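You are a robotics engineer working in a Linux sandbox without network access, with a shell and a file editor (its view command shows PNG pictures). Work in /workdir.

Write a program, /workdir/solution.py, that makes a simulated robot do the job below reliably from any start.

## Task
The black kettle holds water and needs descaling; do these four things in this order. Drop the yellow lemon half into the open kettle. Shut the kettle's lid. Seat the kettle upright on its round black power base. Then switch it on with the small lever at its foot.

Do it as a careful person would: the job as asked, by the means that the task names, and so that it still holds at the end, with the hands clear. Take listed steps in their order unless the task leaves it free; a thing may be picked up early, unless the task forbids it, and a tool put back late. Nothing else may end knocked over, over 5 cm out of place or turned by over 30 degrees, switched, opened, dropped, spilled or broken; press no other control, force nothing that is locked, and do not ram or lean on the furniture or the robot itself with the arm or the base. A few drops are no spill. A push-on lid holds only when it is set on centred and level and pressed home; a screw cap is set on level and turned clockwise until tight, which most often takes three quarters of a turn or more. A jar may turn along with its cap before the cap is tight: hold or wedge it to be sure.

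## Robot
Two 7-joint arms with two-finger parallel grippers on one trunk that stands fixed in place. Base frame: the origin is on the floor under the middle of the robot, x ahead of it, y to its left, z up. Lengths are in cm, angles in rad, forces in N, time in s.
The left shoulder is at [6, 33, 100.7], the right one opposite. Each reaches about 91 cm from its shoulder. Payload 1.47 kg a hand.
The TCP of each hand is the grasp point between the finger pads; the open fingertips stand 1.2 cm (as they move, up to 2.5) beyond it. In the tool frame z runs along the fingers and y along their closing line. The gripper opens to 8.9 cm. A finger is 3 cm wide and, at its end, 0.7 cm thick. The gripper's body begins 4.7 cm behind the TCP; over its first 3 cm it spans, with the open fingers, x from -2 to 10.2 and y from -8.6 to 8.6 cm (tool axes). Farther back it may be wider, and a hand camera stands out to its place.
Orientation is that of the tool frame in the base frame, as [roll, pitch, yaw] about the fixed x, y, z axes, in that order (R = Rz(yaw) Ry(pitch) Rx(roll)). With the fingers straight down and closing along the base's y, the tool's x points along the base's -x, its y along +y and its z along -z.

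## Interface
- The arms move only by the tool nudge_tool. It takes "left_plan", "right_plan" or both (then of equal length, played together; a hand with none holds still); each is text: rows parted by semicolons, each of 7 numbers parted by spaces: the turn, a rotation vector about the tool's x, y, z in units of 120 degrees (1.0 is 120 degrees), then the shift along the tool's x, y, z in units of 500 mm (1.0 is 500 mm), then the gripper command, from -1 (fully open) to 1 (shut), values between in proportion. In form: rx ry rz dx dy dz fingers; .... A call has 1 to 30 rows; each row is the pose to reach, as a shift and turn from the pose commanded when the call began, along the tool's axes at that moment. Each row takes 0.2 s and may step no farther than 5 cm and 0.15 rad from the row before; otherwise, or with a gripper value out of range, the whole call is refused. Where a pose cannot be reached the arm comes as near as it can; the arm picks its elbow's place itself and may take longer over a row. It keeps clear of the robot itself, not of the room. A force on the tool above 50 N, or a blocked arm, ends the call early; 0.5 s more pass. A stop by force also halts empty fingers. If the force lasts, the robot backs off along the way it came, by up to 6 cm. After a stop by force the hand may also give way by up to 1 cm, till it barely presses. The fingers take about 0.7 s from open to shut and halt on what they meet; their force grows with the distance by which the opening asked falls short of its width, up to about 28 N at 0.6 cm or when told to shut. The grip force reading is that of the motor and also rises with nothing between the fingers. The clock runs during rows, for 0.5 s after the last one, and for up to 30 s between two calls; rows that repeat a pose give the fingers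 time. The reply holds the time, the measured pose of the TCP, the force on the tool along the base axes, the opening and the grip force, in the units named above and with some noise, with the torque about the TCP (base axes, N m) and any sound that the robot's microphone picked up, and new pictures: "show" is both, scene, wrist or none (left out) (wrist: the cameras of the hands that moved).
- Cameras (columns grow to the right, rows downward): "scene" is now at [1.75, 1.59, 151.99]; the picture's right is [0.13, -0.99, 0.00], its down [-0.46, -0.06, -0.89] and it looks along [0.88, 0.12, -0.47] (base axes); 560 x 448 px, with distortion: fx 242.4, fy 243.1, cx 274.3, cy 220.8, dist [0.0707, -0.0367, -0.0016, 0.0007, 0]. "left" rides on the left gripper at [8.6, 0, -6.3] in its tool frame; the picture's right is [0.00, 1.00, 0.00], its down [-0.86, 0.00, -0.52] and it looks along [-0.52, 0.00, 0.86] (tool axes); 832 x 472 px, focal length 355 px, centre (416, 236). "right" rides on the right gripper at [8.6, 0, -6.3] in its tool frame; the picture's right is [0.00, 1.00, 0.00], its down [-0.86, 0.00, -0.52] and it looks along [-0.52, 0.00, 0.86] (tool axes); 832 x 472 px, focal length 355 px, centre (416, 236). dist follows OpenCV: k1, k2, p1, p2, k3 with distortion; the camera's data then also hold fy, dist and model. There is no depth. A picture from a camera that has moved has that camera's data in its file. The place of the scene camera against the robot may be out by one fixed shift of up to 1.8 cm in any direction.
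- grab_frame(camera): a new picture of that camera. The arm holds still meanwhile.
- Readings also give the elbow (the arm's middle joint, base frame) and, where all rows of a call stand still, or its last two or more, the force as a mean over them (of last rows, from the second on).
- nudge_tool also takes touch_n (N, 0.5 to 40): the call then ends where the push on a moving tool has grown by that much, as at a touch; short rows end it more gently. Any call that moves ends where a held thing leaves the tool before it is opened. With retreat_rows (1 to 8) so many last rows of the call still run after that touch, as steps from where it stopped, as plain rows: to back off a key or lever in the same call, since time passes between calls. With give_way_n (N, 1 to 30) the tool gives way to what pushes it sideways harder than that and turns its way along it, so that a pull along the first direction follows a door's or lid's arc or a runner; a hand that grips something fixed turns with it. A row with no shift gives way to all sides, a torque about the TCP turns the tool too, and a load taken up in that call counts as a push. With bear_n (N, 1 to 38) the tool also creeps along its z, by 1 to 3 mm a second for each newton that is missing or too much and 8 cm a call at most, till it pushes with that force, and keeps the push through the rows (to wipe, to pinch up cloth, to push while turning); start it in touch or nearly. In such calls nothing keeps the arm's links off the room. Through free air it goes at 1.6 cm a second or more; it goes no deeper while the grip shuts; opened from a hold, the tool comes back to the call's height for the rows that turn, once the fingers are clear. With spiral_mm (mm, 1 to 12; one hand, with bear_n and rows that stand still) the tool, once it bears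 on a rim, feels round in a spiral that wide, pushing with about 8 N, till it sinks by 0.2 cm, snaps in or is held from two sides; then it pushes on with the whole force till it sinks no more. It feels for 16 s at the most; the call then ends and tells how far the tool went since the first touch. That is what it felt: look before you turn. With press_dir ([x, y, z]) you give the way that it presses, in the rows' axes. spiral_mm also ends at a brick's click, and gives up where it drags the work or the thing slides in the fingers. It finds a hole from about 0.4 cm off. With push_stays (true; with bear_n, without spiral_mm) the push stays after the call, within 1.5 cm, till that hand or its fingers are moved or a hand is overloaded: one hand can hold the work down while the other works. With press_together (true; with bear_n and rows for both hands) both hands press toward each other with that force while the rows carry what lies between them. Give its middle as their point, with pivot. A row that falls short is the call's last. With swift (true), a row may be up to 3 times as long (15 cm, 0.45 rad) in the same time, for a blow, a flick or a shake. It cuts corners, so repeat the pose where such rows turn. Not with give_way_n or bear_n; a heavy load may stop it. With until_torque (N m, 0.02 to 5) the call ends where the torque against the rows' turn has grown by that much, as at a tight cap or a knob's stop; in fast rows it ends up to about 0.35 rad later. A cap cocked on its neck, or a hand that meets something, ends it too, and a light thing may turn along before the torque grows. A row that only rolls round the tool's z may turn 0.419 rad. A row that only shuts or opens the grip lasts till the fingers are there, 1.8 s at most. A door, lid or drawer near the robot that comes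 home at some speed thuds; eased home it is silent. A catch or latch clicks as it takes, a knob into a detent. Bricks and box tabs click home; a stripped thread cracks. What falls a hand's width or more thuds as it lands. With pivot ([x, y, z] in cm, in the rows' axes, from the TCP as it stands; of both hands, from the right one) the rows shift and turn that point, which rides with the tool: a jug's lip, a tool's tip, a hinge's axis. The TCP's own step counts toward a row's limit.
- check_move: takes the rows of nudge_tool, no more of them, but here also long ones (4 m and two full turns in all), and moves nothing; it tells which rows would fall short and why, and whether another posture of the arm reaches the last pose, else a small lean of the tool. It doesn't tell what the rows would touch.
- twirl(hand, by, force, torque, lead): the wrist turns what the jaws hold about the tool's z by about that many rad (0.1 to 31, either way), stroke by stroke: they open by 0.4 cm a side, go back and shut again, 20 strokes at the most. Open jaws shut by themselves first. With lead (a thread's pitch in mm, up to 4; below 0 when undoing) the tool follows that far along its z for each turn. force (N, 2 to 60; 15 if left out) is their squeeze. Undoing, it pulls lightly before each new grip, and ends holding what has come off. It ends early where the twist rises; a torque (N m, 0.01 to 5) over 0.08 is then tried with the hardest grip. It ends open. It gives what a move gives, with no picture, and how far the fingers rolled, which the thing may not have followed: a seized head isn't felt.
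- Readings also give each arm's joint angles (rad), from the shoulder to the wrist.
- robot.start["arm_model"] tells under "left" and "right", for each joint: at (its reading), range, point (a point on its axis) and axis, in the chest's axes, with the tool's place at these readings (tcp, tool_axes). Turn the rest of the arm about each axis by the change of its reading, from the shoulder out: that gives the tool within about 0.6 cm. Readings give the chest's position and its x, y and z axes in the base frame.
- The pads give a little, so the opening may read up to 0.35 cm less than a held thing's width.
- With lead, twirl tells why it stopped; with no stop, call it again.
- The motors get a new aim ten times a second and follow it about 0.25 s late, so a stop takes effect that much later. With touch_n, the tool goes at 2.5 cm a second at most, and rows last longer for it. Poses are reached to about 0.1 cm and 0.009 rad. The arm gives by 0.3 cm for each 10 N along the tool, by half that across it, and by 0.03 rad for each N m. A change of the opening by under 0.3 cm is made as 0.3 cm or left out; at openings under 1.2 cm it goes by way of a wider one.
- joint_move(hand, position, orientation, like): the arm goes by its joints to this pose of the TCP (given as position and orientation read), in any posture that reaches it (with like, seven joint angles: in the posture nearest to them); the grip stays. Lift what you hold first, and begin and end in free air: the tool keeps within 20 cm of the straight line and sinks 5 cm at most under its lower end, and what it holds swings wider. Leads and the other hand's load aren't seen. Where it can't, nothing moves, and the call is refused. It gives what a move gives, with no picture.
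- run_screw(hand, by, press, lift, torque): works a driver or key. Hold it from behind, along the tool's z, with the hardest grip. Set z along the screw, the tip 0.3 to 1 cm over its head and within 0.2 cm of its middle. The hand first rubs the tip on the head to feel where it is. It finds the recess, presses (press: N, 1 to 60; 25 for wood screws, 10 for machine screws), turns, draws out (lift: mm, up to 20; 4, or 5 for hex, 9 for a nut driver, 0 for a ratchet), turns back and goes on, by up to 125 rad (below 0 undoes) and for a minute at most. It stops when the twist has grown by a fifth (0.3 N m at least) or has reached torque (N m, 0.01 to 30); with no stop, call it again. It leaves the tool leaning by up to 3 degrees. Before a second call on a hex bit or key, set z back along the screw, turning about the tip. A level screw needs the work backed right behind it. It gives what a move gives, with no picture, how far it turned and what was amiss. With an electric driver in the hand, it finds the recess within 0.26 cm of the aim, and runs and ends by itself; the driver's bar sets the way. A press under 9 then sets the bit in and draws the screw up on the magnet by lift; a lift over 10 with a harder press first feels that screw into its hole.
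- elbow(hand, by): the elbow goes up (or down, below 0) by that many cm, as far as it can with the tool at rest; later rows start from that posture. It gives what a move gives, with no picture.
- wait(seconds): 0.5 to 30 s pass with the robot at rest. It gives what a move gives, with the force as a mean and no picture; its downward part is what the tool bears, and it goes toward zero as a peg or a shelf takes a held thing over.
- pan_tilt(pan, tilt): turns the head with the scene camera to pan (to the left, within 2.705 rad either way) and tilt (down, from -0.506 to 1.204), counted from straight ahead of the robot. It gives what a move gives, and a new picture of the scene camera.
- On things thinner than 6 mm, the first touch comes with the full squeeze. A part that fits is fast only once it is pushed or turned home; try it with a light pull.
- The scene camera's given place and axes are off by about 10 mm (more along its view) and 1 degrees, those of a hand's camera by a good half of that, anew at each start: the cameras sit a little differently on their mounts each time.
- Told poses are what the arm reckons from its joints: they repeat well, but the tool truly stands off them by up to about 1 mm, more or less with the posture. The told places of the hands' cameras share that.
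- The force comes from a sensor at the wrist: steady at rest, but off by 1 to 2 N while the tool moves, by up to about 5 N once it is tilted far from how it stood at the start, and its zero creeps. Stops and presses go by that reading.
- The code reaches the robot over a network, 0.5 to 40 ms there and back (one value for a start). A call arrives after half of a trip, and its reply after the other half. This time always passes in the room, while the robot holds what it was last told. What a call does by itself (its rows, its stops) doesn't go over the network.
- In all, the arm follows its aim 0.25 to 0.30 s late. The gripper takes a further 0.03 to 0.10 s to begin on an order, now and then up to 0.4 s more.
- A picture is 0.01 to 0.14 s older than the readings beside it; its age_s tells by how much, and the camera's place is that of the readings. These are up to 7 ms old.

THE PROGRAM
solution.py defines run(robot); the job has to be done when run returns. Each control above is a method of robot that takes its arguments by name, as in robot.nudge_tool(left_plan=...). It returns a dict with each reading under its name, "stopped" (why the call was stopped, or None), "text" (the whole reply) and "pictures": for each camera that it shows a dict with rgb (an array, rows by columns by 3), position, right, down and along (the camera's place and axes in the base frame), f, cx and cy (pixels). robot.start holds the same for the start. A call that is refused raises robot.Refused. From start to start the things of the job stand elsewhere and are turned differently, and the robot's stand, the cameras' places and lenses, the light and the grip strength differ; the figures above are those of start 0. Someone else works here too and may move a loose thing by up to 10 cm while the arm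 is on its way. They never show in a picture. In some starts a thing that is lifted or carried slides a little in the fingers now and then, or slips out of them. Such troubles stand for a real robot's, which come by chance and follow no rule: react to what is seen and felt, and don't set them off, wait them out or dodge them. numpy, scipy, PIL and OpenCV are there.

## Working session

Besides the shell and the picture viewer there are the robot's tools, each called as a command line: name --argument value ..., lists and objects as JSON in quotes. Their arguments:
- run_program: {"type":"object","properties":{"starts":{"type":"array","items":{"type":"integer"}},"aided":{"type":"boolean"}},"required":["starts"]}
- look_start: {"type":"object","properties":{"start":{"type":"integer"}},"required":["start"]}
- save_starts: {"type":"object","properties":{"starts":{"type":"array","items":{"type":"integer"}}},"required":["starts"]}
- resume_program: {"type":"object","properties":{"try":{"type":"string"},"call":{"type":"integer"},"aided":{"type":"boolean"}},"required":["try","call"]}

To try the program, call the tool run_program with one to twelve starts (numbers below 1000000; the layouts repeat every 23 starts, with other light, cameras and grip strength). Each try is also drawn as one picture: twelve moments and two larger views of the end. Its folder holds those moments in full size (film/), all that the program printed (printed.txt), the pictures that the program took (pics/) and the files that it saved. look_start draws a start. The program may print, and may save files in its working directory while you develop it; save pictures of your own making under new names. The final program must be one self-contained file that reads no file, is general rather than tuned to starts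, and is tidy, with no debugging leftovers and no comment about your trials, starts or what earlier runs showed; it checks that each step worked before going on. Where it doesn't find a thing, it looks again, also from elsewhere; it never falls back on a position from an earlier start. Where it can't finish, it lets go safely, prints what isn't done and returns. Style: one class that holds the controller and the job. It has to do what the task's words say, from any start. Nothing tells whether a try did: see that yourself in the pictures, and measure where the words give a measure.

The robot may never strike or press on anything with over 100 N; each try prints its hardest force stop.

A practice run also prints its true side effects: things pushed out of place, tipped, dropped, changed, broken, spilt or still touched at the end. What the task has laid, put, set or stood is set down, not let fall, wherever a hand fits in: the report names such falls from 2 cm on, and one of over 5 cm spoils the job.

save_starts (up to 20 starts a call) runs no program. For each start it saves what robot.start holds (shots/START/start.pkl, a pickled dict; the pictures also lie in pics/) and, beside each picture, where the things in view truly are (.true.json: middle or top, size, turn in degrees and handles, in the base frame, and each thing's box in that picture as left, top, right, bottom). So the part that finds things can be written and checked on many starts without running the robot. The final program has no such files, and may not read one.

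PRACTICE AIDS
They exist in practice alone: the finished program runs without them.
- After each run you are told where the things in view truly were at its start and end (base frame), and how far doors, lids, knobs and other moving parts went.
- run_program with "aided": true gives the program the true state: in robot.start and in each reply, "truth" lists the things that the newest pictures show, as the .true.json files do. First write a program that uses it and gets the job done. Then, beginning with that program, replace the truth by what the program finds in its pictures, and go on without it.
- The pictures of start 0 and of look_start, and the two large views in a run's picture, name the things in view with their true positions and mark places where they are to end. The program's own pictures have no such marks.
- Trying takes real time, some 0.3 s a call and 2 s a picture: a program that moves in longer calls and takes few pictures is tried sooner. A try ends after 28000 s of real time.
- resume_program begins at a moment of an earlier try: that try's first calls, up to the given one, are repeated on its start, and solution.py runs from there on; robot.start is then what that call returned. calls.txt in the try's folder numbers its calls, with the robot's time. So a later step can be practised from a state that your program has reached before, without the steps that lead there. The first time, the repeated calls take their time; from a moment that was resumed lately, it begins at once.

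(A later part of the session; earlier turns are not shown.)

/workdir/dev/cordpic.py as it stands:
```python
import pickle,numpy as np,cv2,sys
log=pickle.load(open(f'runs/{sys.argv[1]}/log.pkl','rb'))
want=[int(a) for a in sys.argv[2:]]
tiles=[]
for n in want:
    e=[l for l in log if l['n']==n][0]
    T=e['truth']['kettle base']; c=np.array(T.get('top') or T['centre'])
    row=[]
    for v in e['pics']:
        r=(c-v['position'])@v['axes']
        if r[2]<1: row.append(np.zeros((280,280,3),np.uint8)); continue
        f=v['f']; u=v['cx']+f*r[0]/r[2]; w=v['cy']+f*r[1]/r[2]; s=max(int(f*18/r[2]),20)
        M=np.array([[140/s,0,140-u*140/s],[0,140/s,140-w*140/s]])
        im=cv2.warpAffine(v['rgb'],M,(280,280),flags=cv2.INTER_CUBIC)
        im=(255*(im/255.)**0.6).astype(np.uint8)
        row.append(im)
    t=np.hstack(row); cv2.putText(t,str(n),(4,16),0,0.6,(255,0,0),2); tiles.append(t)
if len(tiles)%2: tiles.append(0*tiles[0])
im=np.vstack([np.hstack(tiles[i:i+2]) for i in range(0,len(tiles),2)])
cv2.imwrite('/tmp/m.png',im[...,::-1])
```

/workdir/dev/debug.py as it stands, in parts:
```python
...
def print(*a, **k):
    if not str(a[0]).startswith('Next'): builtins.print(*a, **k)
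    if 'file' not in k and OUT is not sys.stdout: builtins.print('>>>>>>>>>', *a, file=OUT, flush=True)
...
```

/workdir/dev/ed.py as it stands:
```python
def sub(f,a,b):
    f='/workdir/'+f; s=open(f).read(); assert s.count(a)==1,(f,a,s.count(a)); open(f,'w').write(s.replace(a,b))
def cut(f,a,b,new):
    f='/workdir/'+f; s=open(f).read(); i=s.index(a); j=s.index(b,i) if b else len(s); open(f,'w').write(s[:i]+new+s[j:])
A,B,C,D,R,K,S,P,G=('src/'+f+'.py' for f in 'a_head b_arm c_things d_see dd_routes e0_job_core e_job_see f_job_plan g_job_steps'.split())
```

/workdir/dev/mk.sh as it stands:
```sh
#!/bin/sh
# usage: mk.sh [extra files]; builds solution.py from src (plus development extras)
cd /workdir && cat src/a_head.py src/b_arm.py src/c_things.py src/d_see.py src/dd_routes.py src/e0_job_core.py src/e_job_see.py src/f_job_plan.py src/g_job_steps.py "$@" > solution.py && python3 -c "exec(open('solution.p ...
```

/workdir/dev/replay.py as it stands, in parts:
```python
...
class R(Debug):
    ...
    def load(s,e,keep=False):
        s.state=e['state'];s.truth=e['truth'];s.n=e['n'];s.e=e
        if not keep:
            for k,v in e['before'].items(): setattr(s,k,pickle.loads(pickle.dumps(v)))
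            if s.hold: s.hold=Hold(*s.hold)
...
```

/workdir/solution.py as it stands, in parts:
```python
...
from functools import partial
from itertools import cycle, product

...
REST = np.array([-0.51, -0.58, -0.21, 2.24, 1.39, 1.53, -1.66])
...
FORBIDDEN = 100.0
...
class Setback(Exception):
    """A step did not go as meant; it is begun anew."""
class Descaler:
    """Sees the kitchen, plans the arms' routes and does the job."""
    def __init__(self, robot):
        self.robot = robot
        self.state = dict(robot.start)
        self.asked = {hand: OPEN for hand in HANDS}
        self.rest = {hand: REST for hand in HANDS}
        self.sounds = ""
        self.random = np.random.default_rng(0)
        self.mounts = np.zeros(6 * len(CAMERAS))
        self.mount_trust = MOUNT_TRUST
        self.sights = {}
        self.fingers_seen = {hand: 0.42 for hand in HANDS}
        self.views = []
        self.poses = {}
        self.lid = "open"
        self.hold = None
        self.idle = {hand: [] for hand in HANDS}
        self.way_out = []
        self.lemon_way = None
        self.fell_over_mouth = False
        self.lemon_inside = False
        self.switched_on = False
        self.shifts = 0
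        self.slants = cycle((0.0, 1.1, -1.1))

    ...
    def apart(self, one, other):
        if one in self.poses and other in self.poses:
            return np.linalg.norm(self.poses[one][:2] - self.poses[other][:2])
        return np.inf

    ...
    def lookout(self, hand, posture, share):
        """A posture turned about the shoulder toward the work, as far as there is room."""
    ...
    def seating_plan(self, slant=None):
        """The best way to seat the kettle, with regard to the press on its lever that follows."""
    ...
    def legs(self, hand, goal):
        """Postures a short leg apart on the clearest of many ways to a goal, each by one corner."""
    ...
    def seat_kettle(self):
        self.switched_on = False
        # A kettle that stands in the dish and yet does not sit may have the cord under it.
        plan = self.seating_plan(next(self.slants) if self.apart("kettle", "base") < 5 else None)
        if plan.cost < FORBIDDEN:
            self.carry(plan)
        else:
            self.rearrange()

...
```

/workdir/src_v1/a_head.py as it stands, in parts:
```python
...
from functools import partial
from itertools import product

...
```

View /tmp/m.png

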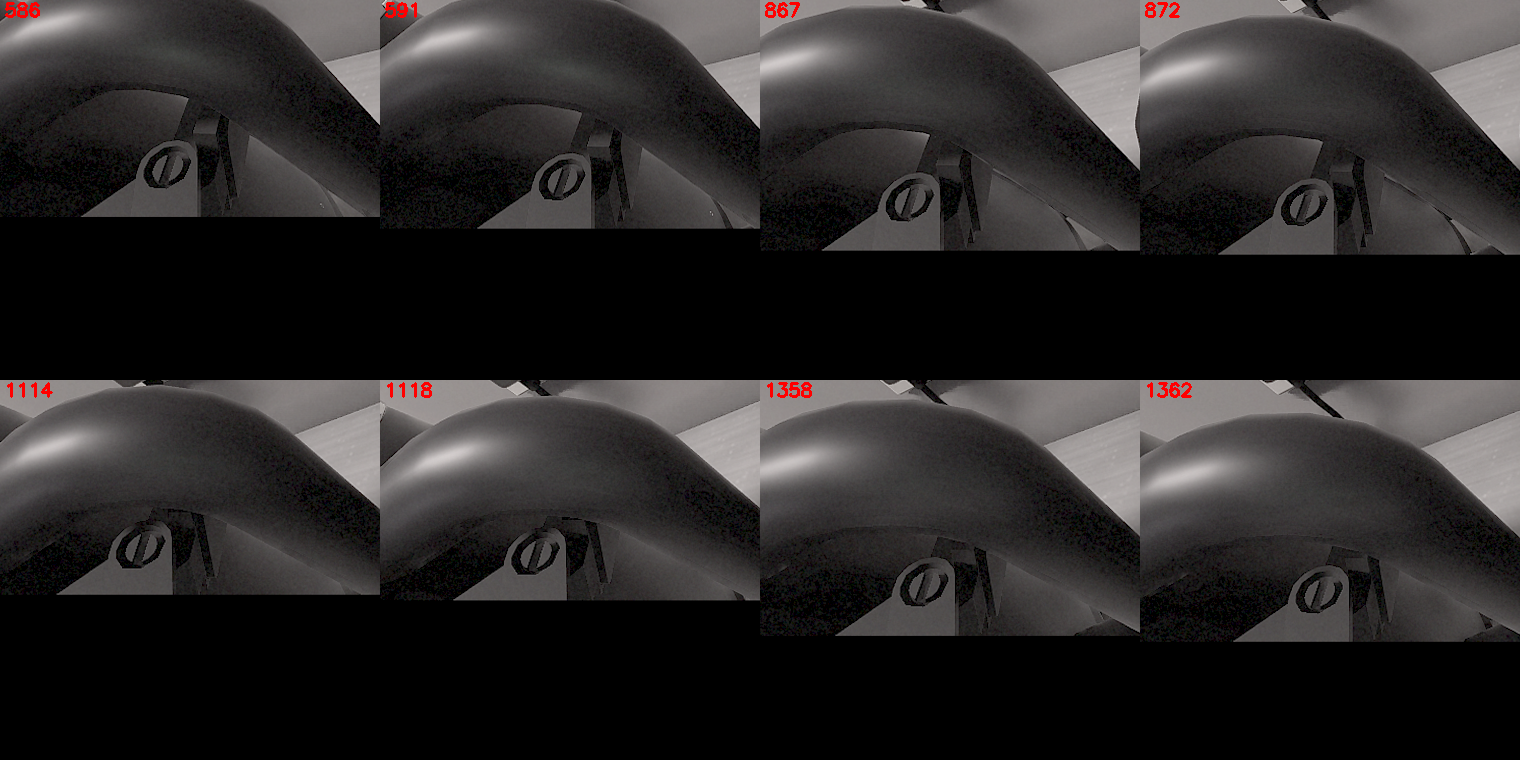

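```bash
cd /workdir; python3 - <<'E'
exec(open('/workdir/dev/ed.py').read())
cut(G,'        self.switched_on = False\n        # A kettle that stands','        if plan.cost < FORBIDDEN:\n            self.carry','''        self.switched_on, slant = False, None
        # A kettle that stands in the dish and yet does not sit may have the cord under it.
        if self.apart("kettle", "base") < 5:
            if not self.slants:
                raise Setback("the kettle will not sit down in the dish")
            slant = self.slants.pop(0)
        plan = self.seating_plan(slant)
''')
sub(K,'self.slants = cycle((0.0, 1.1, -1.1))','self.slants = [0.0, 1.1, -1.1, 0.0]')
sub(A,'from itertools import cycle, product','from itertools import product')
E
dev/mk.sh dev/debug.py; awk 'length>100' src/*; cat > /tmp/d.py <<'E'
import pickle,numpy as np
exec(open('/workdir/solution.py').read().split('import pickle, time')[0])
np.set_printoptions(precision=2,suppress=True,linewidth=170)
st=pickle.load(open('runs/046_start61/calls.pkl','rb'))[-1][3]
class R: start=st
d=Descaler(R())
print(np.array(d.legs('right',d.lookout('right',REST,1))))
E
python3 /tmp/d.py; df -h /workdir | tail -1
```

```text
1647 solution.py
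[[ 0.63 -0.59 -0.33  1.52  0.06  2.17 -2.29]
 [ 0.06 -0.5  -0.31  1.54  0.41  2.07 -2.17]
 [-0.52 -0.41 -0.29  1.56  0.75  1.96 -2.05]
 [-1.09 -0.31 -0.28  1.58  1.1   1.86 -1.93]
 [-1.32 -0.45 -0.24  1.91  1.25  1.69 -1.79]
 [-1.55 -0.58 -0.21  2.24  1.39  1.53 -1.66]]
/dev/vda        252G   37G   45G  46% /
```

run_program --starts '[263,240,148,171,194,217,125,102,61,274,245,38]' --aided true

```text
start 263: the program did not end by itself; ended at 368 s after 312 calls; force stops 0; side effects: none; picture: runs/051_start263/film.png
truly, at the start (base frame, cm): lemon half middle [93.7, 21.4, 93.0], turned -3.0 degrees; kettle middle [64.5, 8.5, 100.8], turned -137.0 degrees; kettle lid middle [63.0, 7.0, 116.6], turned to 81.8 degrees (shut 0.0, open 82.0); kettle base top [90.2, -20.8, 92.7], turned 60.0 degrees; kettle switch middle [56.2, 13.9, 93.2], turned to 0.0 degrees (shut 0.0, open 14.0)
truly, at the end (base frame, cm): kettle middle [88.1, -22.8, 102.4], turned -127.0 degrees; kettle lid middle [89.9, -20.6, 112.5], turned to -0.0 degrees (shut 0.0, open 82.0); kettle switch middle [79.1, -18.9, 93.9], turned to 14.0 degrees (shut 0.0, open 14.0)
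truly, parts that move: kettle lid turns from 0 (shut) to 82 (open) degrees: 81.8 at the start, -0 to 82 on the way, -0 at the end; kettle switch turns from 0 (shut) to 14 (open) degrees: 0 at the start, 0 to 14 on the way, 14 at the end; top sink unit drawer slides from 0 (shut) to 475 (open) mm: 0 at the start, 0 to 0 on the way, 0 at the end; second sink unit drawer slides from 0 (shut) to 475 (open) mm: 0 at the start, 0 to 0 on the way, 0 at the end
Done.

start 240: the program ran to its end; ended at 406 s after 322 calls; force stops 0; side effects: none; picture: runs/051_start240/film.png
truly, at the start (base frame, cm): lemon half middle [93.7, 21.4, 93.0], turned -3.0 degrees; kettle middle [64.5, 8.5, 100.8], turned -137.0 degrees; kettle lid middle [63.0, 7.0, 116.6], turned to 81.8 degrees (shut 0.0, open 82.0); kettle base top [90.2, -20.8, 92.7], turned 60.0 degrees; kettle switch middle [56.2, 13.9, 93.2], turned to 0.0 degrees (shut 0.0, open 14.0)
truly, at the end (base frame, cm): kettle middle [88.4, -23.0, 102.4], turned -130.0 degrees; kettle lid middle [90.3, -20.9, 112.5], turned to -0.0 degrees (shut 0.0, open 82.0); kettle switch middle [79.6, -18.6, 93.9], turned to 14.0 degrees (shut 0.0, open 14.0)
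truly, parts that move: kettle lid turns from 0 (shut) to 82 (open) degrees: 81.8 at the start, -0 to 81.9 on the way, -0 at the end; kettle switch turns from 0 (shut) to 14 (open) degrees: 0 at the start, 0 to 14 on the way, 14 at the end; top sink unit drawer slides from 0 (shut) to 475 (open) mm: 0 at the start, 0 to 0 on the way, 0 at the end; second sink unit drawer slides from 0 (shut) to 475 (open) mm: 0 at the start, 0 to 0 on the way, 0 at the end
Done.

start 148: the program ran to its end; ended at 810 s after 656 calls; force stops 0; side effects: none; picture: runs/051_start148/film.png
truly, at the start (base frame, cm): lemon half middle [93.7, 21.4, 93.0], turned -3.0 degrees; kettle middle [64.5, 8.5, 100.8], turned -137.0 degrees; kettle lid middle [63.0, 7.0, 116.6], turned to 81.8 degrees (shut 0.0, open 82.0); kettle base top [90.2, -20.8, 92.7], turned 60.0 degrees; kettle switch middle [56.2, 13.9, 93.2], turned to 0.0 degrees (shut 0.0, open 14.0)
truly, at the end (base frame, cm): kettle middle [87.9, -22.3, 103.0], turned -124.0 degrees; kettle lid middle [89.9, -19.9, 113.0], turned to -0.0 degrees (shut 0.0, open 82.0); kettle switch middle [78.3, -18.9, 95.7], turned to 0.0 degrees (shut 0.0, open 14.0)
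truly, parts that move: kettle lid turns from 0 (shut) to 82 (open) degrees: 81.8 at the start, -0 to 82 on the way, -0 at the end; kettle switch turns from 0 (shut) to 14 (open) degrees: 0 at the start, 0 to 0 on the way, 0 at the end; top sink unit drawer slides from 0 (shut) to 475 (open) mm: 0 at the start, 0 to 0 on the way, 0 at the end; second sink unit drawer slides from 0 (shut) to 475 (open) mm: 0 at the start, 0 to 0 on the way, 0 at the end
Setback: the kettle hangs askew in the fingers.
Setback: the kettle hangs askew in the fingers.
Setback: the kettle will not sit down in the dish.
Setback: the kettle will not sit down in the dish.
Setback: the kettle will not sit down in the dish.
Setback: the kettle will not sit down in the dish.
Setback: the kettle will not sit down in the dish.
Setback: the kettle will not sit down in the dish.
Setback: the kettle will not sit down in the dish.
Setback: the kettle will not sit down in the dish.
Setback: the kettle will not sit down in the dish.
Setback: the kettle will not sit down in the dish.
Setback: the kettle will not sit down in the dish.
Setback: the kettle will not sit down in the dish.
Not done: seat the kettle on its base; switch the kettle on

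start 171: the program ran to its end; ended at 397 s after 320 calls; force stops 0; side effects: none; picture: runs/051_start171/film.png
truly, at the start (base frame, cm): lemon half middle [93.7, 21.4, 93.0], turned -3.0 degrees; kettle middle [64.5, 8.5, 100.8], turned -137.0 degrees; kettle lid middle [63.0, 7.0, 116.6], turned to 81.8 degrees (shut 0.0, open 82.0); kettle base top [90.2, -20.8, 92.7], turned 60.0 degrees; kettle switch middle [56.2, 13.9, 93.2], turned to 0.0 degrees (shut 0.0, open 14.0)
truly, at the end (base frame, cm): kettle middle [88.3, -23.0, 102.4], turned -127.0 degrees; kettle lid middle [90.1, -20.8, 112.5], turned to -0.0 degrees (shut 0.0, open 82.0); kettle switch middle [79.3, -19.2, 93.9], turned to 14.0 degrees (shut 0.0, open 14.0)
truly, parts that move: kettle lid turns from 0 (shut) to 82 (open) degrees: 81.8 at the start, -0 to 82 on the way, -0 at the end; kettle switch turns from 0 (shut) to 14 (open) degrees: 0 at the start, 0 to 14 on the way, 14 at the end; top sink unit drawer slides from 0 (shut) to 475 (open) mm: 0 at the start, 0 to 0 on the way, 0 at the end; second sink unit drawer slides from 0 (shut) to 475 (open) mm: 0 at the start, 0 to 0 on the way, 0 at the end
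Done.

start 194: the program ran to its end; ended at 777 s after 606 calls; force stops 0; side effects: none; picture: runs/051_start194/film.png
truly, at the start (base frame, cm): lemon half middle [93.7, 21.4, 93.0], turned -3.0 degrees; kettle middle [64.5, 8.5, 100.8], turned -137.0 degrees; kettle lid middle [63.0, 7.0, 116.6], turned to 81.8 degrees (shut 0.0, open 82.0); kettle base top [90.2, -20.8, 92.7], turned 60.0 degrees; kettle switch middle [56.2, 13.9, 93.2], turned to 0.0 degrees (shut 0.0, open 14.0)
truly, at the end (base frame, cm): kettle middle [88.1, -23.4, 102.5], turned -124.0 degrees; kettle lid middle [89.6, -21.4, 112.7], turned to -0.0 degrees (shut 0.0, open 82.0); kettle switch middle [79.1, -19.8, 93.9], turned to 14.0 degrees (shut 0.0, open 14.0)
truly, parts that move: kettle lid turns from 0 (shut) to 82 (open) degrees: 81.8 at the start, -0 to 82 on the way, -0 at the end; kettle switch turns from 0 (shut) to 14 (open) degrees: 0 at the start, 0 to 14 on the way, 14 at the end; top sink unit drawer slides from 0 (shut) to 475 (open) mm: 0 at the start, 0 to 0 on the way, 0 at the end; second sink unit drawer slides from 0 (shut) to 475 (open) mm: 0 at the start, 0 to 0 on the way, 0 at the end
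Setback: the kettle hangs askew in the fingers.
Setback: the kettle hangs askew in the fingers.
Setback: the kettle hangs askew in the fingers.
Done.

start 217: the program ran to its end; ended at 400 s after 328 calls; force stops 0; side effects: none; picture: runs/051_start217/film.png
truly, at the start (base frame, cm): lemon half middle [93.7, 21.4, 93.0], turned -3.0 degrees; kettle middle [64.5, 8.5, 100.8], turned -137.0 degrees; kettle lid middle [63.0, 7.0, 116.6], turned to 81.8 degrees (shut 0.0, open 82.0); kettle base top [90.2, -20.8, 92.7], turned 60.0 degrees; kettle switch middle [56.2, 13.9, 93.2], turned to 0.0 degrees (shut 0.0, open 14.0)
truly, at the end (base frame, cm): kettle middle [88.2, -23.1, 102.4], turned -128.0 degrees; kettle lid middle [90.0, -20.9, 112.5], turned to -0.0 degrees (shut 0.0, open 82.0); kettle switch middle [79.2, -19.1, 93.9], turned to 14.0 degrees (shut 0.0, open 14.0)
truly, parts that move: kettle lid turns from 0 (shut) to 82 (open) degrees: 81.8 at the start, -0 to 82 on the way, -0 at the end; kettle switch turns from 0 (shut) to 14 (open) degrees: 0 at the start, 0 to 14 on the way, 14 at the end; top sink unit drawer slides from 0 (shut) to 475 (open) mm: 0 at the start, 0 to 0 on the way, 0 at the end; second sink unit drawer slides from 0 (shut) to 475 (open) mm: 0 at the start, 0 to 0 on the way, 0 at the end
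Done.

start 125: the program ran to its end; ended at 381 s after 313 calls; force stops 0; side effects: none; picture: runs/051_start125/film.png
truly, at the start (base frame, cm): lemon half middle [93.7, 21.4, 93.0], turned -3.0 degrees; kettle middle [64.5, 8.5, 100.8], turned -137.0 degrees; kettle lid middle [63.0, 7.0, 116.6], turned to 81.8 degrees (shut 0.0, open 82.0); kettle base top [90.2, -20.8, 92.7], turned 60.0 degrees; kettle switch middle [56.2, 13.9, 93.2], turned to 0.0 degrees (shut 0.0, open 14.0)
truly, at the end (base frame, cm): kettle middle [88.0, -23.6, 102.4], turned -130.0 degrees; kettle lid middle [89.8, -21.5, 112.5], turned to -0.0 degrees (shut 0.0, open 82.0); kettle switch middle [79.2, -19.3, 93.9], turned to 14.0 degrees (shut 0.0, open 14.0)
truly, parts that move: kettle lid turns from 0 (shut) to 82 (open) degrees: 81.8 at the start, -0 to 82 on the way, -0 at the end; kettle switch turns from 0 (shut) to 14 (open) degrees: 0 at the start, 0 to 14 on the way, 14 at the end; top sink unit drawer slides from 0 (shut) to 475 (open) mm: 0 at the start, 0 to 0 on the way, 0 at the end; second sink unit drawer slides from 0 (shut) to 475 (open) mm: 0 at the start, 0 to 0 on the way, 0 at the end
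Done.

start 102: the program ran to its end; ended at 814 s after 598 calls; force stops 0; side effects: none; picture: runs/051_start102/film.png
truly, at the start (base frame, cm): lemon half middle [93.7, 21.4, 93.0], turned -3.0 degrees; kettle middle [64.5, 8.5, 100.8], turned -137.0 degrees; kettle lid middle [63.0, 7.0, 116.6], turned to 81.8 degrees (shut 0.0, open 82.0); kettle base top [90.2, -20.8, 92.7], turned 60.0 degrees; kettle switch middle [56.2, 13.9, 93.2], turned to 0.0 degrees (shut 0.0, open 14.0)
truly, at the end (base frame, cm): kettle middle [60.5, -2.9, 100.8], turned -93.0 degrees; kettle lid middle [60.7, -0.1, 110.9], turned to -0.0 degrees (shut 0.0, open 82.0); kettle base top [90.1, -24.4, 92.7], turned 85.0 degrees; kettle switch middle [50.7, -4.7, 93.2], turned to 0.0 degrees (shut 0.0, open 14.0)
truly, parts that move: kettle lid turns from 0 (shut) to 82 (open) degrees: 81.8 at the start, -0 to 82 on the way, -0 at the end; kettle switch turns from 0 (shut) to 14 (open) degrees: 0 at the start, 0 to 0 on the way, 0 at the end; top sink unit drawer slides from 0 (shut) to 475 (open) mm: 0 at the start, 0 to 0 on the way, 0 at the end; second sink unit drawer slides from 0 (shut) to 475 (open) mm: 0 at the start, 0 to 0 on the way, 0 at the end
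Setback: no place for the kettle helps the hands.
Setback: no place for the kettle helps the hands.
Setback: no place for the kettle helps the hands.
Setback: no place for the kettle helps the hands.
Setback: no place for the kettle helps the hands.
Setback: no place for the kettle helps the hands.
Setback: no place for the kettle helps the hands.
Setback: no place for the kettle helps the hands.
Setback: no place for the kettle helps the hands.
Not done: seat the kettle on its base; switch the kettle on

start 61: the program ran to its end; ended at 283 s after 218 calls; force stops 0; side effects: none; picture: runs/051_start61/film.png
truly, at the start (base frame, cm): lemon half middle [39.6, -33.2, 93.0], turned -78.0 degrees; kettle middle [42.5, -64.3, 100.8], turned 52.0 degrees; kettle lid middle [43.7, -62.6, 116.6], turned to 81.8 degrees (shut 0.0, open 82.0); kettle base top [75.8, -65.2, 92.7], turned -141.0 degrees; kettle switch middle [51.5, -68.4, 93.2], turned to 0.0 degrees (shut 0.0, open 14.0)
truly, at the end (base frame, cm): kettle middle [72.6, -65.5, 102.4], turned -176.0 degrees; kettle lid middle [75.4, -65.3, 112.5], turned to -0.0 degrees (shut 0.0, open 82.0); kettle switch middle [69.7, -56.1, 93.9], turned to 14.0 degrees (shut 0.0, open 14.0)
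truly, parts that move: kettle lid turns from 0 (shut) to 82 (open) degrees: 81.8 at the start, -0 to 81.9 on the way, -0 at the end; kettle switch turns from 0 (shut) to 14 (open) degrees: 0 at the start, 0 to 14 on the way, 14 at the end; top sink unit drawer slides from 0 (shut) to 475 (open) mm: 0 at the start, 0 to 0 on the way, 0 at the end; second sink unit drawer slides from 0 (shut) to 475 (open) mm: 0 at the start, 0 to 0 on the way, 0 at the end
Done.

start 274: the program ran to its end; ended at 233 s after 181 calls; force stops 0; side effects: none; picture: runs/051_start274/film.png
truly, at the start (base frame, cm): lemon half middle [42.2, 80.5, 93.0], turned 140.0 degrees; kettle middle [53.8, 32.0, 100.8], turned 70.0 degrees; kettle lid middle [54.5, 34.1, 116.6], turned to 81.8 degrees (shut 0.0, open 82.0); kettle base top [64.8, 76.1, 92.7], turned -19.0 degrees
truly, at the end (base frame, cm): kettle middle [62.0, 74.7, 102.4], turned -160.0 degrees; kettle lid middle [64.7, 75.6, 112.5], turned to -0.0 degrees (shut 0.0, open 82.0); kettle switch middle [56.6, 82.9, 93.9], turned to 14.0 degrees (shut 0.0, open 14.0); sponge middle [15.4, 69.2, 92.6]; used highball glass middle [35.3, 84.9, 98.5], turned -135.0 degrees
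truly, parts that move: kettle lid turns from 0 (shut) to 82 (open) degrees: 81.8 at the start, -0 to 81.8 on the way, -0 at the end; kettle switch turns from 0 (shut) to 14 (open) degrees: 0 at the start, 0 to 14 on the way, 14 at the end; top sink unit drawer slides from 0 (shut) to 475 (open) mm: 0 at the start, 0 to 0 on the way, 0 at the end; second sink unit drawer slides from 0 (shut) to 475 (open) mm: 0 at the start, 0 to 0 on the way, 0 at the end; tap spout turns from 0 (shut) to 60 (open) degrees: 0 at the start, 0 to 0 on the way, 0 at the end; tap lever turns from 0 (shut) to 40 (open) degrees: -0 at the start, -0 to -0 on the way, -0 at the end
Done.

start 245: the program ran to its end; ended at 279 s after 204 calls; force stops 0; side effects: none; picture: runs/051_start245/film.png
truly, at the start (base frame, cm): lemon half middle [39.6, -33.2, 93.0], turned -78.0 degrees; kettle middle [42.5, -64.3, 100.8], turned 52.0 degrees; kettle lid middle [43.7, -62.6, 116.6], turned to 81.8 degrees (shut 0.0, open 82.0); kettle base top [75.8, -65.2, 92.7], turned -141.0 degrees; kettle switch middle [51.5, -68.4, 93.2], turned to 0.0 degrees (shut 0.0, open 14.0)
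truly, at the end (base frame, cm): kettle middle [72.8, -65.4, 102.4], turned -179.0 degrees; kettle lid middle [75.6, -65.4, 112.5], turned to -0.0 degrees (shut 0.0, open 82.0); kettle switch middle [70.3, -55.9, 93.9], turned to 14.0 degrees (shut 0.0, open 14.0)
truly, parts that move: kettle lid turns from 0 (shut) to 82 (open) degrees: 81.8 at the start, -0 to 82 on the way, -0 at the end; kettle switch turns from 0 (shut) to 14 (open) degrees: 0 at the start, 0 to 14 on the way, 14 at the end; top sink unit drawer slides from 0 (shut) to 475 (open) mm: 0 at the start, 0 to 0 on the way, 0 at the end; second sink unit drawer slides from 0 (shut) to 475 (open) mm: 0 at the start, 0 to 0 on the way, 0 at the end
Done.

start 38: the program ran to its end; ended at 274 s after 218 calls; force stops 0; side effects: none; picture: runs/051_start38/film.png
truly, at the start (base frame, cm): lemon half middle [39.6, -33.2, 93.0], turned -78.0 degrees; kettle middle [42.5, -64.3, 100.8], turned 52.0 degrees; kettle lid middle [43.7, -62.6, 116.6], turned to 81.8 degrees (shut 0.0, open 82.0); kettle base top [75.8, -65.2, 92.7], turned -141.0 degrees; kettle switch middle [51.5, -68.4, 93.2], turned to 0.0 degrees (shut 0.0, open 14.0)
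truly, at the end (base frame, cm): kettle middle [72.7, -65.2, 102.4], turned 177.0 degrees; kettle lid middle [75.5, -65.4, 112.5], turned to -0.0 degrees (shut 0.0, open 82.0); kettle switch middle [70.8, -55.6, 93.9], turned to 14.0 degrees (shut 0.0, open 14.0)
truly, parts that move: kettle lid turns from 0 (shut) to 82 (open) degrees: 81.8 at the start, -0 to 81.9 on the way, -0 at the end; kettle switch turns from 0 (shut) to 14 (open) degrees: 0 at the start, 0 to 14 on the way, 14 at the end; top sink unit drawer slides from 0 (shut) to 475 (open) mm: 0 at the start, 0 to 0 on the way, 0 at the end; second sink unit drawer slides from 0 (shut) to 475 (open) mm: 0 at the start, 0 to 0 on the way, 0 at the end
Done.
```

```bash
cd /workdir; tail -3 runs/051_start263/trace.txt; ls -la runs/051_start263 | head -12; for s in 148 194 102; do echo "=== $s"; awk '/seat_route/{p=1} p' runs/051_start$s/trace.txt | grep -v "lid 0\|Next" | cut -c1-125 | sed 's/stopped in row \([0-9]*\).*changed by as much as was asked; the/touch row \1/' | head -64; done
```

```text
312   368 lid 0.01
>>>>>>>>> Done.
312   368 end cpu 42
total 166028
drwxr-xr-x   4 agent agent      4096 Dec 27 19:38 .
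drwxr-xr-x 210 agent agent     12288 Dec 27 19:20 ..
-rw-r--r--   1 agent agent      6973 Jan  1  1970 calls.txt
drwxr-xr-x   2 agent agent      4096 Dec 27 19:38 film
-rw-r--r--   1 agent agent   1047863 Jan  1  1970 film.png
-rw-r--r--   1 agent agent 168825077 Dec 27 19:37 log.pkl
drwxr-xr-x   2 agent agent     12288 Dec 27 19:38 pics
-rw-r--r--   1 agent agent         6 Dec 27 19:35 printed.txt
-rw-r--r--   1 agent agent     80743 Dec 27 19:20 solution.py
-rw-r--r--   1 agent agent      4780 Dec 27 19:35 trace.txt
=== 148
136   172 == approach seat_route(None,) right 1.2 [0.71 0.44 0.94 0.4  0.76 0.06]
147   185 look  K82(0.0 -0.1 z0.0 y0 t0.0/0) B81(0.1 -0.0)
151   188 look  K83(-0.0 -0.1 z-0.0 y0 t0.0/0) B80(0.1 -0.1)
153   193 grip 0.0 4.76 [-2.7, -4.4, 1.5] [-1.07, 0.07, 0.23]
158   198 look  K72(0.0 0.1 z0.1 y0 t1.4/1) B81(0.0 -0.1)
163   208 look  K75(0.2 -0.2 z-0.0 y-0 t0.8/0) B76(0.1 -0.2)
168   216 look  K82(0.3 -0.3 z-0.1 y-0 t0.5/0) BMISS
170   220 STOP touch row 9  [0.4, -0.8, 0.0] [-
182   230 look  K78(0.3 -0.1 z0.0 y-0 t0.9/1) B85(0.2 -0.2)
198   252 look  K85(0.0 -0.3 z-0.1 y-0 t1.2/1) B85(0.2 -0.1)
198   252 == approach seat_route(0.0,) right 3.4 [0.99 0.63 0.74 0.46 0.39 1.  ]
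209   266 look  K86(0.3 -0.4 z-0.0 y-1 t1.5/1) B86(0.2 -0.1)
213   268 look  K80(0.1 -0.4 z-0.0 y-1 t1.2/1) B83(0.2 -0.2)
216   274 grip 0.0 4.41 [-2.4, -3.9, 0.8] [-0.78, 0.44, 0.23]
222   279 look  K67(0.3 0.3 z0.3 y-3 t2.2/5) BMISS
227   288 look  K72(0.3 -0.0 z0.2 y-2 t0.8/3) BMISS
232   292 look  K71(0.3 -0.1 z0.2 y-2 t0.4/2) BMISS
236   295 look  K76(0.2 -0.1 z0.2 y-2 t0.4/2) BMISS
240   299 look  K81(0.5 -0.2 z0.0 y-2 t1.4/2) BMISS
245   303 look  K81(0.2 -0.1 z0.1 y-1 t0.6/1) BMISS
250   308 look  K78(0.7 0.1 z0.3 y-0 t4.5/5) BMISS
255   311 look  K77(0.3 0.3 z0.2 y1 t2.6/3) BMISS
260   314 look  K75(0.4 0.1 z0.2 y0 t2.3/3) BMISS
265   318 look  K82(0.0 -0.1 z0.1 y0 t0.5/0) BMISS
267   322 STOP touch row 8  [0.6, -0.8, 0.6] [-
278   332 look  K67/47(0.1 -0.1 z-0.0 y0 t1.1/2) B85(0.3 -0.2)
294   359 look  K88(0.1 -0.7 z-0.2 y-1 t3.1/2) B86(0.1 -0.1)
294   359 == approach seat_route(1.1,) right 3.2 [0.72 0.23 0.46 0.5  0.51 1.  ]
305   375 look  K86(0.1 -0.7 z-0.1 y-1 t2.7/2) B61/30(0.1 -0.1)
309   376 look  K82(-0.1 -0.5 z-0.1 y-1 t2.3/2) B78(0.2 -0.2)
312   384 grip 0.0 4.79 [-5.7, -1.5, 1.4] [-0.7, 0.65, 0.31]
318   390 look  K82(0.4 -0.3 z0.1 y-2 t1.0/1) BMISS
323   398 look  K74(0.2 -0.3 z0.1 y-1 t0.7/1) BMISS
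327   401 look  K76(0.3 -0.2 z0.1 y-1 t0.7/1) BMISS
332   408 look  K77(0.0 -0.2 z0.0 y-1 t0.9/1) BMISS
337   415 look  K81(0.2 -0.3 z0.0 y-1 t0.7/1) BMISS
342   419 look  K78(0.3 -0.1 z0.1 y-0 t0.7/1) BMISS
347   425 look  K71(0.7 0.7 z0.5 y2 t5.8/6) BMISS
348   428 STOP touch row 6  [0.6, -0.4, 0.3] [-
351   428 look  K75(0.1 0.5 z0.3 y2 t1.7/2) BMISS
356   432 look  K55/45(-0.3 1.0 z-0.0 y6 t2.8/7) BMISS
363   444 look  K75(0.2 0.2 z0.2 y0 t2.1/3) BMISS
368   448 look  K80(-0.1 0.1 z0.1 y0 t1.0/1) BMISS
370   452 STOP touch row 7  [0.8, -0.7, -0.1] [
377   459 look  K67/52(-0.2 0.3 z0.1 y1 t0.5/2) B82(0.3 -0.3)
394   489 look  K87(0.1 -0.7 z-0.2 y-0 t3.1/2) B84(0.1 -0.1)
394   489 == approach seat_route(-1.1,) right 6.5 [0.78 0.5  0.73 0.52 1.   0.47]
406   509 look  K88(0.0 -0.6 z0.0 y-1 t2.7/2) B78(0.2 -0.2)
410   512 look  K82(-0.1 -0.5 z-0.0 y-0 t2.5/2) B78(0.1 -0.2)
413   520 grip 0.0 4.79 [-5.9, -1.8, 0.9] [-0.86, 0.58, 0.31]
418   524 look  K79(0.5 -0.2 z0.1 y-1 t1.3/2) BMISS
423   533 look  K76(0.3 -0.2 z0.1 y-1 t0.9/1) BMISS
428   537 look  K80(0.3 -0.3 z0.0 y-1 t0.8/1) BMISS
433   543 look  K83(0.2 -0.2 z0.0 y-0 t0.3/1) BMISS
437   549 look  K78(-0.0 -0.0 z0.1 y-1 t0.9/1) BMISS
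442   553 look  K79(0.4 -0.3 z-0.0 y-1 t1.0/1) BMISS
447   559 look  K61(-0.2 1.1 z0.4 y6 t4.4/5) BMISS
452   564 look  K54/77(0.6 0.4 z0.3 y-83 t4.5/7) BMISS
454   576 STOP touch row 18 [0.6, -0.8, 0.1] [-
457   576 look  K44/78(0.0 0.5 z0.2 y-1 t3.3/4) BMISS
463   590 look  K76(0.3 0.1 z0.2 y-1 t1.9/3) BMISS
466   590 look  K80(0.3 0.2 z0.2 y-1 t2.6/3) BMISS
472   598 look  K82(-0.2 -0.6 z-0.1 y-1 t3.2/3) BMISS
477   602 look  K80(-0.1 -0.3 z-0.0 y-1 t1.8/1) BMISS
=== 194
128   165 == approach seat_route(None,) right 1.0 [0.58 0.53 0.98 0.4  0.46 0.02]
139   180 look  K80(0.0 -0.1 z0.0 y-0 t0.0/0) B79(-0.0 -0.1)
143   182 look  K82(0.0 -0.1 z-0.0 y-0 t0.0/0) B79(-0.0 -0.1)
145   188 grip 0.0 4.81 [-1.1, -4.8, 0.8] [-1.07, 0.16, 0.35]
150   192 look  K78(0.2 0.2 z0.1 y0 t1.7/2) B79(-0.1 -0.1)
155   201 look  K77(0.0 -0.1 z0.0 y0 t0.4/0) B74(-0.1 -0.1)
159   209 look  K80(-0.1 -0.1 z0.1 y-0 t0.4/1) BMISS
161   213 STOP touch row 8  [-0.3, 0.3, -0.5] [
171   221 look  K79(0.2 -0.3 z-0.0 y-1 t0.9/1) B83(0.1 -0.1)
187   242 look  K85(-0.1 -0.2 z-0.0 y0 t1.4/1) B85(0.2 -0.1)
187   242 == approach seat_route(0.0,) right 3.5 [0.87 0.66 0.68 0.46 0.52 1.  ]
198   256 look  K86(-0.2 -0.2 z0.1 y-0 t1.2/1) B83(-0.0 -0.0)
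202   258 look  K82(-0.2 -0.3 z-0.1 y-0 t1.6/1) B76(0.0 -0.2)
204   264 grip 0.0 4.48 [-0.5, -5.1, 1.0] [-0.72, 0.63, 0.28]
209   268 look  K79(0.3 0.4 z0.2 y-1 t3.0/4) BMISS
214   277 look  K78(0.1 0.0 z0.1 y-0 t0.7/2) BMISS
219   280 look  K81(0.1 -0.2 z0.0 y-1 t0.4/1) BMISS
223   283 look  K73(-0.0 -0.1 z0.0 y-1 t0.8/1) BMISS
228   288 look  K80(0.0 0.1 z0.1 y-1 t1.1/1) BMISS
233   292 look  K80(0.2 -0.2 z0.1 y-0 t1.1/1) BMISS
238   297 look  K79(0.5 0.5 z0.4 y1 t4.5/5) BMISS
243   301 look  K79(0.5 0.4 z0.4 y1 t4.5/5) BMISS
248   304 look  K70(-0.1 1.0 z0.5 y3 t3.6/5) BMISS
254   309 look  K78(-0.3 0.5 z0.2 y2 t0.8/2) BMISS
257   309 look  K78(-0.3 0.4 z0.2 y2 t0.9/2) BMISS
258   311 STOP touch row 3  [0.0, 0.3, -0.6] [-
267   319 look  K75(-0.2 -0.1 z0.1 y2 t1.7/3) B84(-0.0 -0.3)
>>>>>>>>> Setback: the kettle hangs askew in the fingers.
283   342 look  K86(0.0 -0.4 z0.0 y0 t2.9/3) B86(-0.0 -0.2)
283   342 == approach seat_route(1.1,) right 3.7 [0.7  0.05 0.5  0.53 0.42 1.  ]
294   357 look  K83(0.1 -0.6 z0.0 y-0 t3.6/3) B62/28(-0.0 -0.2)
298   359 look  K84(-0.0 -0.5 z0.1 y-0 t3.4/3) B68/39(-0.0 -0.2)
300   364 grip 0.0 4.75 [-2.6, -3.1, 0.8] [-0.78, 0.72, 0.23]
305   368 look  K81(0.2 0.0 z0.2 y-1 t1.5/2) BMISS
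310   376 look  K75(0.0 -0.2 z0.0 y0 t0.5/0) BMISS
316   381 look  K78(0.2 -0.0 z0.2 y-1 t1.2/2) BMISS
321   388 look  K79(-0.1 0.3 z0.2 y-1 t3.2/4) BMISS
327   394 look  K67(0.5 -0.3 z-0.0 y0 t2.1/7) BMISS
333   400 look  K63(0.6 -0.4 z-0.1 y-0 t1.9/8) BMISS
340   410 look  K44/50MISS BMISS
344   418 look  K52/76(0.2 0.4 z0.4 y-11 t3.3/5) BMISS
349   429 look  K62(-0.1 -0.1 z0.2 y-11 t0.4/2) BMISS
354   434 look  K62(0.1 0.2 z0.4 y-10 t2.2/6) BMISS
359   439 look  K56/60(0.1 0.1 z0.5 y-9 t2.2/8) BMISS
364   450 look  K54/45(0.1 0.1 z0.6 y-9 t1.1/8) BMISS
367   450 look  K56/44(0.4 0.0 z0.5 y-9 t2.0/8) BMISS
372   465 look  K56/70(0.5 -0.1 z0.2 y-3 t3.0/3) BMISS
377   477 look  K81(-0.6 -0.4 z-0.1 y-2 t3.9/3) BMISS
382   481 look  K83(-0.2 -0.4 z-0.1 y-2 t1.8/1) BMISS
387   487 look  K82(0.0 -0.3 z-0.0 y-2 t0.8/1) BMISS
388   492 STOP touch row 17 [-0.1, 0.4, -0.3] [
396   500 look  K82(0.1 -0.5 z0.0 y-0 t2.4/3) B62/62(0.1 -0.1)
>>>>>>>>> Setback: the kettle hangs askew in the fingers.
412   527 look  K86(0.2 -0.7 z-0.0 y-0 t3.7/3) B86(0.1 0.0)
412   527 == approach seat_route(-1.1,) right 6.5 [0.75 0.49 0.61 0.52 1.   0.58]
423   544 look  K87(0.1 -0.6 z0.1 y0 t3.5/3) B81(-0.1 -0.0)
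427   547 look  K82(-0.0 -0.6 z-0.0 y0 t3.3/3) B76(-0.0 -0.1)
430   555 grip 0.0 4.68 [-2.9, -3.5, 1.0] [-0.85, 0.72, 0.24]
435   559 look  K80(0.2 0.1 z0.2 y-1 t1.7/3) BMISS
440   569 look  K72(-0.0 -0.1 z0.1 y-1 t0.2/1) BMISS
445   573 look  K78(0.1 -0.1 z0.1 y-1 t0.3/1) BMISS
449   578 look  K79(0.0 -0.1 z0.1 y-1 t0.3/1) BMISS
453   582 look  K78(0.1 -0.1 z0.0 y-2 t0.4/1) BMISS
457   586 look  K82(0.1 -0.1 z0.1 y-1 t0.5/1) BMISS
=== 102
135   176 == approach seat_route(None,) right 1.0 [0.69 0.56 0.42 0.42 1.   0.72]
146   191 look  K80(-0.0 -0.1 z0.0 y-0 t0.0/0) B77(0.0 0.0)
150   193 look  K79(-0.0 -0.1 z-0.0 y-0 t0.0/0) B76(-0.0 0.0)
152   199 grip 0.0 4.82 [-0.4, -2.0, -0.4] [-1.24, 0.11, 0.01]
157   204 look  K74(0.0 0.1 z0.1 y-0 t0.7/1) B78(-0.0 0.0)
162   211 look  K73(0.2 -0.0 z-0.0 y-1 t0.4/0) B71(-0.1 -0.0)
166   218 look  K78(0.1 -0.2 z-0.0 y-1 t0.2/1) BMISS
168   222 STOP touch row 9  [0.2, 0.1, 0.4] [-0
178   230 look  K66/45(0.2 0.3 z-0.0 y0 t2.9/1) B81(0.3 -0.2)
194   256 look  K80(-0.1 -0.1 z-0.0 y0 t0.9/1) B85(0.2 -0.1)
194   256 == approach seat_route(0.0,) right 3.6 [0.76 0.42 0.98 0.47 0.77 1.  ]
205   270 look  K81(0.1 -0.2 z0.0 y-0 t1.0/1) B82(0.1 -0.0)
209   272 look  K75(-0.0 -0.2 z0.0 y-0 t0.9/1) B74(0.2 -0.2)
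212   279 grip 0.0 4.43 [0.2, -2.9, -0.3] [-0.92, 0.47, -0.03]
217   283 look  K61(0.5 0.0 z0.0 y-3 t1.7/5) BMISS
222   292 look  K77(0.5 0.2 z0.2 y-2 t2.4/3) BMISS
227   295 look  K76(0.1 -0.1 z0.1 y-1 t0.5/1) BMISS
231   299 look  K70(-0.0 -0.0 z-0.1 y-2 t2.5/2) BMISS
237   305 look  K72(0.2 -0.2 z0.0 y-1 t0.5/1) BMISS
242   310 look  K72(0.2 -0.2 z0.1 y-1 t0.6/1) BMISS
247   314 look  K69(0.1 -0.2 z-0.0 y-1 t0.1/1) BMISS
251   316 look  K68(0.1 -0.3 z-0.1 y-2 t0.5/1) BMISS
253   320 STOP touch row 9  [-0.1, -0.1, 0.3] [
261   327 look  K68(0.3 0.3 z0.3 y-0 t3.3/5) B72(0.2 -3.8)
262   329 STOP touch row 3  [0.1, 0.0, 0.3] [0.
276   346 look  K82(0.1 0.5 z0.2 y-1 t3.8/5) B79(0.0 -3.7)
276   346 == approach shift_routehandle_hold() right 2.4 [1.   0.65 0.   0.58 0.   0.59]
287   363 look  K81(0.1 0.8 z0.4 y-1 t4.7/5) B82(0.1 -3.8)
291   365 look  K78(0.0 0.7 z0.3 y-1 t4.5/5) B56/27(0.1 -3.8)
294   373 grip 0.0 4.46 [-0.7, 0.6, -4.1] [-1.13, 0.81, 0.08]
300   378 look  K74(0.2 -0.0 z0.2 y-3 t0.7/3) BMISS
305   388 look  K75(0.5 0.1 z0.1 y-1 t2.2/3) B72(-0.0 -0.1)
307   394 STOP touch row 13 [-0.7, 0.5, 0.4] [0
313   400 look  K79(0.1 -0.1 z-0.0 y-0 t0.0/0) B71(-0.1 -0.1)
330   426 look  K83(0.1 0.0 z0.0 y-1 t0.0/0) B76(-0.0 -0.1)
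330   426 == approach shift_routehandle_hold() right 0.6 [0.69 0.68 0.2  0.51 0.65 0.58]
339   443 look  K79(0.1 0.0 z0.0 y-1 t0.0/0) B74(0.0 -0.1)
343   446 look  K78(0.1 -0.0 z0.0 y-1 t0.0/0) B70(-0.1 -0.1)
345   453 grip 0.0 4.82 [0.9, -2.3, -0.3] [-1.16, 0.33, -0.03]
351   458 look  K79(0.2 0.1 z0.1 y-0 t0.4/1) B71(-0.0 -0.1)
355   461 look  K76(0.2 -0.0 z0.0 y0 t0.5/1) B77(-0.1 -0.0)
357   467 STOP touch row 14 [-0.2, 0.7, 0.3] [0
363   472 look  K79(-0.0 -0.1 z-0.0 y0 t0.0/0) B73(-0.1 -0.0)
377   493 look  K84(0.0 0.0 z0.0 y-0 t0.0/0) B76(-0.1 -0.1)
377   493 == approach shift_routehandle_hold() right 1.0 [0.71 0.55 0.7  0.5  0.66 0.49]
386   512 look  K80(-0.0 0.0 z0.0 y0 t0.0/0) B74(0.1 -0.1)
390   515 look  K78(0.0 -0.0 z0.0 y-0 t0.0/0) B73(0.0 -0.1)
392   522 grip 0.0 4.75 [-1.2, -2.2, -0.4] [-1.17, 0.2, -0.02]
398   528 look  K78(0.1 0.1 z0.1 y-1 t0.5/1) B75(-0.1 -0.0)
403   532 look  K79(0.1 0.1 z0.1 y-0 t0.6/1) B74(-0.1 -0.0)
405   537 STOP touch row 12 [0.0, 0.7, 0.6] [0.
411   543 look  K81(0.1 -0.0 z-0.0 y0 t0.0/0) B76(-0.1 -0.1)
424   564 look  K84(0.0 0.1 z0.0 y-0 t0.0/0) B77(-0.1 -0.1)
424   564 == approach shift_routehandle_hold() right 1.0 [0.93 1.   0.68 0.53 0.5  0.56]
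433   582 look  K81(0.0 0.1 z0.0 y0 t0.0/0) B75(0.0 -0.1)
437   586 look  K81(0.0 0.0 z-0.0 y-0 t0.0/0) B74(0.0 -0.1)
439   592 grip 0.0 4.75 [0.8, -2.3, -0.3] [-1.09, 0.54, -0.03]
445   598 look  K80(0.3 0.3 z0.2 y-0 t2.0/3) B76(-0.1 -0.0)
450   604 look  K79(0.2 0.1 z0.0 y0 t1.6/2) B74(-0.1 -0.0)
452   610 STOP touch row 12 [-0.2, 0.4, 0.8] [1
458   616 look  K81(0.1 -0.1 z-0.0 y0 t0.0/0) B74(-0.1 -0.0)
459   618 STOP touch row 4  [-0.2, 0.3, 0.8] [0
471   635 look  K85(0.0 0.0 z0.0 y-0 t0.0/0) B76(-0.0 -0.1)
471   635 == approach shift_routehandle_hold() right 0.6 [0.86 0.62 1.   0.5  0.65 0.57]
```

```bash
cd /workdir; cat dev/x_cord.py; for d in runs/0[3-5]*_start*; do s=${d##*start}; if [ $((s%23)) = 10 ]; then if [ -f $d/trace.txt ]; then echo "$d: $(grep -c 'approach seat' $d/trace.txt) seats; $(grep 'approach seat' $d/trace.txt | sed 's/.*seat_route//; s/np.float64//' | awk '{printf "%s sw%s | ", substr($1,1,7), $8}' | cut -c1-110) $(tail -1 $d/printed.txt | cut -c1-40)"; else echo "$d: $(grep -c 'Next: seat' $d/printed.txt) seats (plain) $(tail -1 $d/printed.txt| cut -c1-40)"; fi; fi; done
```

```text
def sweep_route(a, b, scene, hand, draws):
    base=scene['base'][:3]; C=axes_of(scene['counter'])
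    swing, pitch, roll = spread(draws, (-1.7, 1.7), (0.5, 1.4), (-1.6,1.6))
    axes = aim(bearing(base - SHOULDER[hand]) + swing, pitch, roll)
    low = 2.5*axes[:,2,2] - 1.5*np.abs(axes[:,2,0]) - .7*np.abs(axes[:,2,1])
    def at(xy,z): return base + C@np.r_[xy,0] - 2.5*axes[...,2]*[1,1,0] + (z-low)[:,None]*UP
    stops=[Stop(at(a,12)-6*axes[...,2],axes,0.),Stop(at(a,6),axes,0.),Stop(at(a,2.0),axes,0.,True),Stop(at(b,2.5),axes,0.,True),Stop(at(b,10),axes,0.)]
    return Route('base',stops,(pitch-1.1)**2)
class X(Debug):
    def run(s):
        s.__dict__.update(KNOWN); s.look('kettle')
        try:
            plan=s.approach(s.best_plan(partial(sweep_route,[-5,4],[2,-14])))
            h=plan.hand; st=s.stops(plan); print(st)
            print(s.feel(h,*st[2],force=4), s.tool(h)[0], s.force(h))
            for f in (.33,.66,1):
                print(s.feel(h,st[2][0]+f*(st[3][0]-st[2][0])+.3*UP*(f>.4),st[2][1],force=4), s.tool(h)[0], s.force(h)); s.look()
            s.move(h,*st[4]); s.look(); s.call('wait',seconds=5); s.look()
            s.travel(h,REST); s.look()
        finally: pickle.dump(s.log, open('log.pkl', 'wb'))
def run(robot): X(robot).run()
runs/031_start79: 2 seats; (None,) sw0.76 | ((-1.21 sw0.53 |  Done.
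runs/033_start102: 3 seats; (None,) sw0.31 | (None,) sw0.48 | ((-1.32 sw0.56 |  Setback: no place for the kettle helps t
runs/034_start102: 2 seats; (None,) sw0.97 | ((-1.20 sw0.52 |  Done.
runs/034_start125: 2 seats; (None,) sw0.81 | ((-1.19 sw0.52 |  Done.
runs/034_start148: 2 seats; (None,) sw0.61 | ((-1.18 sw0.5 |  Done.
runs/034_start171: 2 seats; (None,) sw0.59 | ((-1.21 sw0.49 |  Done.
runs/034_start194: 2 seats; (None,) sw0.32 | ((-1.17 sw0.5 |  Done.
runs/035_start102: 3 seats; (None,) sw0.97 | (None,) sw0.17 | ((-1.20 sw0.53 |  Setback: no place for the kettle helps t
runs/040_start240: 3 seats (plain) Done.
runs/041_start240: 2 seats; (None,) sw0.18 | ((-1.19 sw0.5 |  Done.
runs/045_start263: 3 seats; (None,) sw0.99 | (None,) sw0.85 | ((-1.19 sw0.55 |  Done.
runs/046_start148: 2 seats; (None,) sw0.51 | ((-1.19 sw0.53 |  Done.
runs/046_start263: 15 seats; (None,) sw0.25 | ((-1.19 sw0.54 | ((-0.09 sw0.49 | ((-2.31 sw1. | ((-1.20 sw0.48 | ((-0.10 sw0.56 | ((-2.30 sw Not done: switch the kettle on
runs/047_start263: 4 seats; (None,) sw0.79 | (None,) sw0.82 | (None,) sw0.39 | (None,) sw0.06 |  Not done: seat the kettle on its base; s
runs/048_start263: 1 seats; (0.0,) sw0.62 |  Done.
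runs/049_start263: 0 seats;  Done.
runs/050_start263: 20 seats; (0.0,) sw0.47 | (1.1,) sw0.63 | (-1.1,) sw0.88 | (0.0,) sw0.54 | (1.1,) sw0.41 | (-1.1,) sw0.95 | (0.0,) sw0.5 Not done: seat the kettle on its base; s
runs/051_start102: 2 seats; (None,) sw1. | (0.0,) sw0.77 |  Not done: seat the kettle on its base; s
runs/051_start125: 2 seats; (None,) sw0.59 | (0.0,) sw0.46 |  Done.
runs/051_start148: 5 seats; (None,) sw0.76 | (0.0,) sw0.39 | (1.1,) sw0.51 | (-1.1,) sw1. | (0.0,) sw0.42 |  Not done: seat the kettle on its base; s
runs/051_start171: 2 seats; (None,) sw0.14 | (0.0,) sw0.54 |  Done.
runs/051_start194: 5 seats; (None,) sw0.46 | (0.0,) sw0.52 | (1.1,) sw0.42 | (-1.1,) sw1. | (0.0,) sw0.72 |  Done.
runs/051_start217: 2 seats; (None,) sw0.71 | (0.0,) sw0.67 |  Done.
runs/051_start240: 2 seats; (None,) sw0.68 | (0.0,) sw0.39 |  Done.
runs/051_start263: 2 seats; (None,) sw0.62 | (0.0,) sw0.51 |  Done.
```

```bash
cd /workdir; python3 dev/cordpic.py 051_start148 136 198 240 245 250 260 265 294 323 394 && echo ok
```

```text
ok
```

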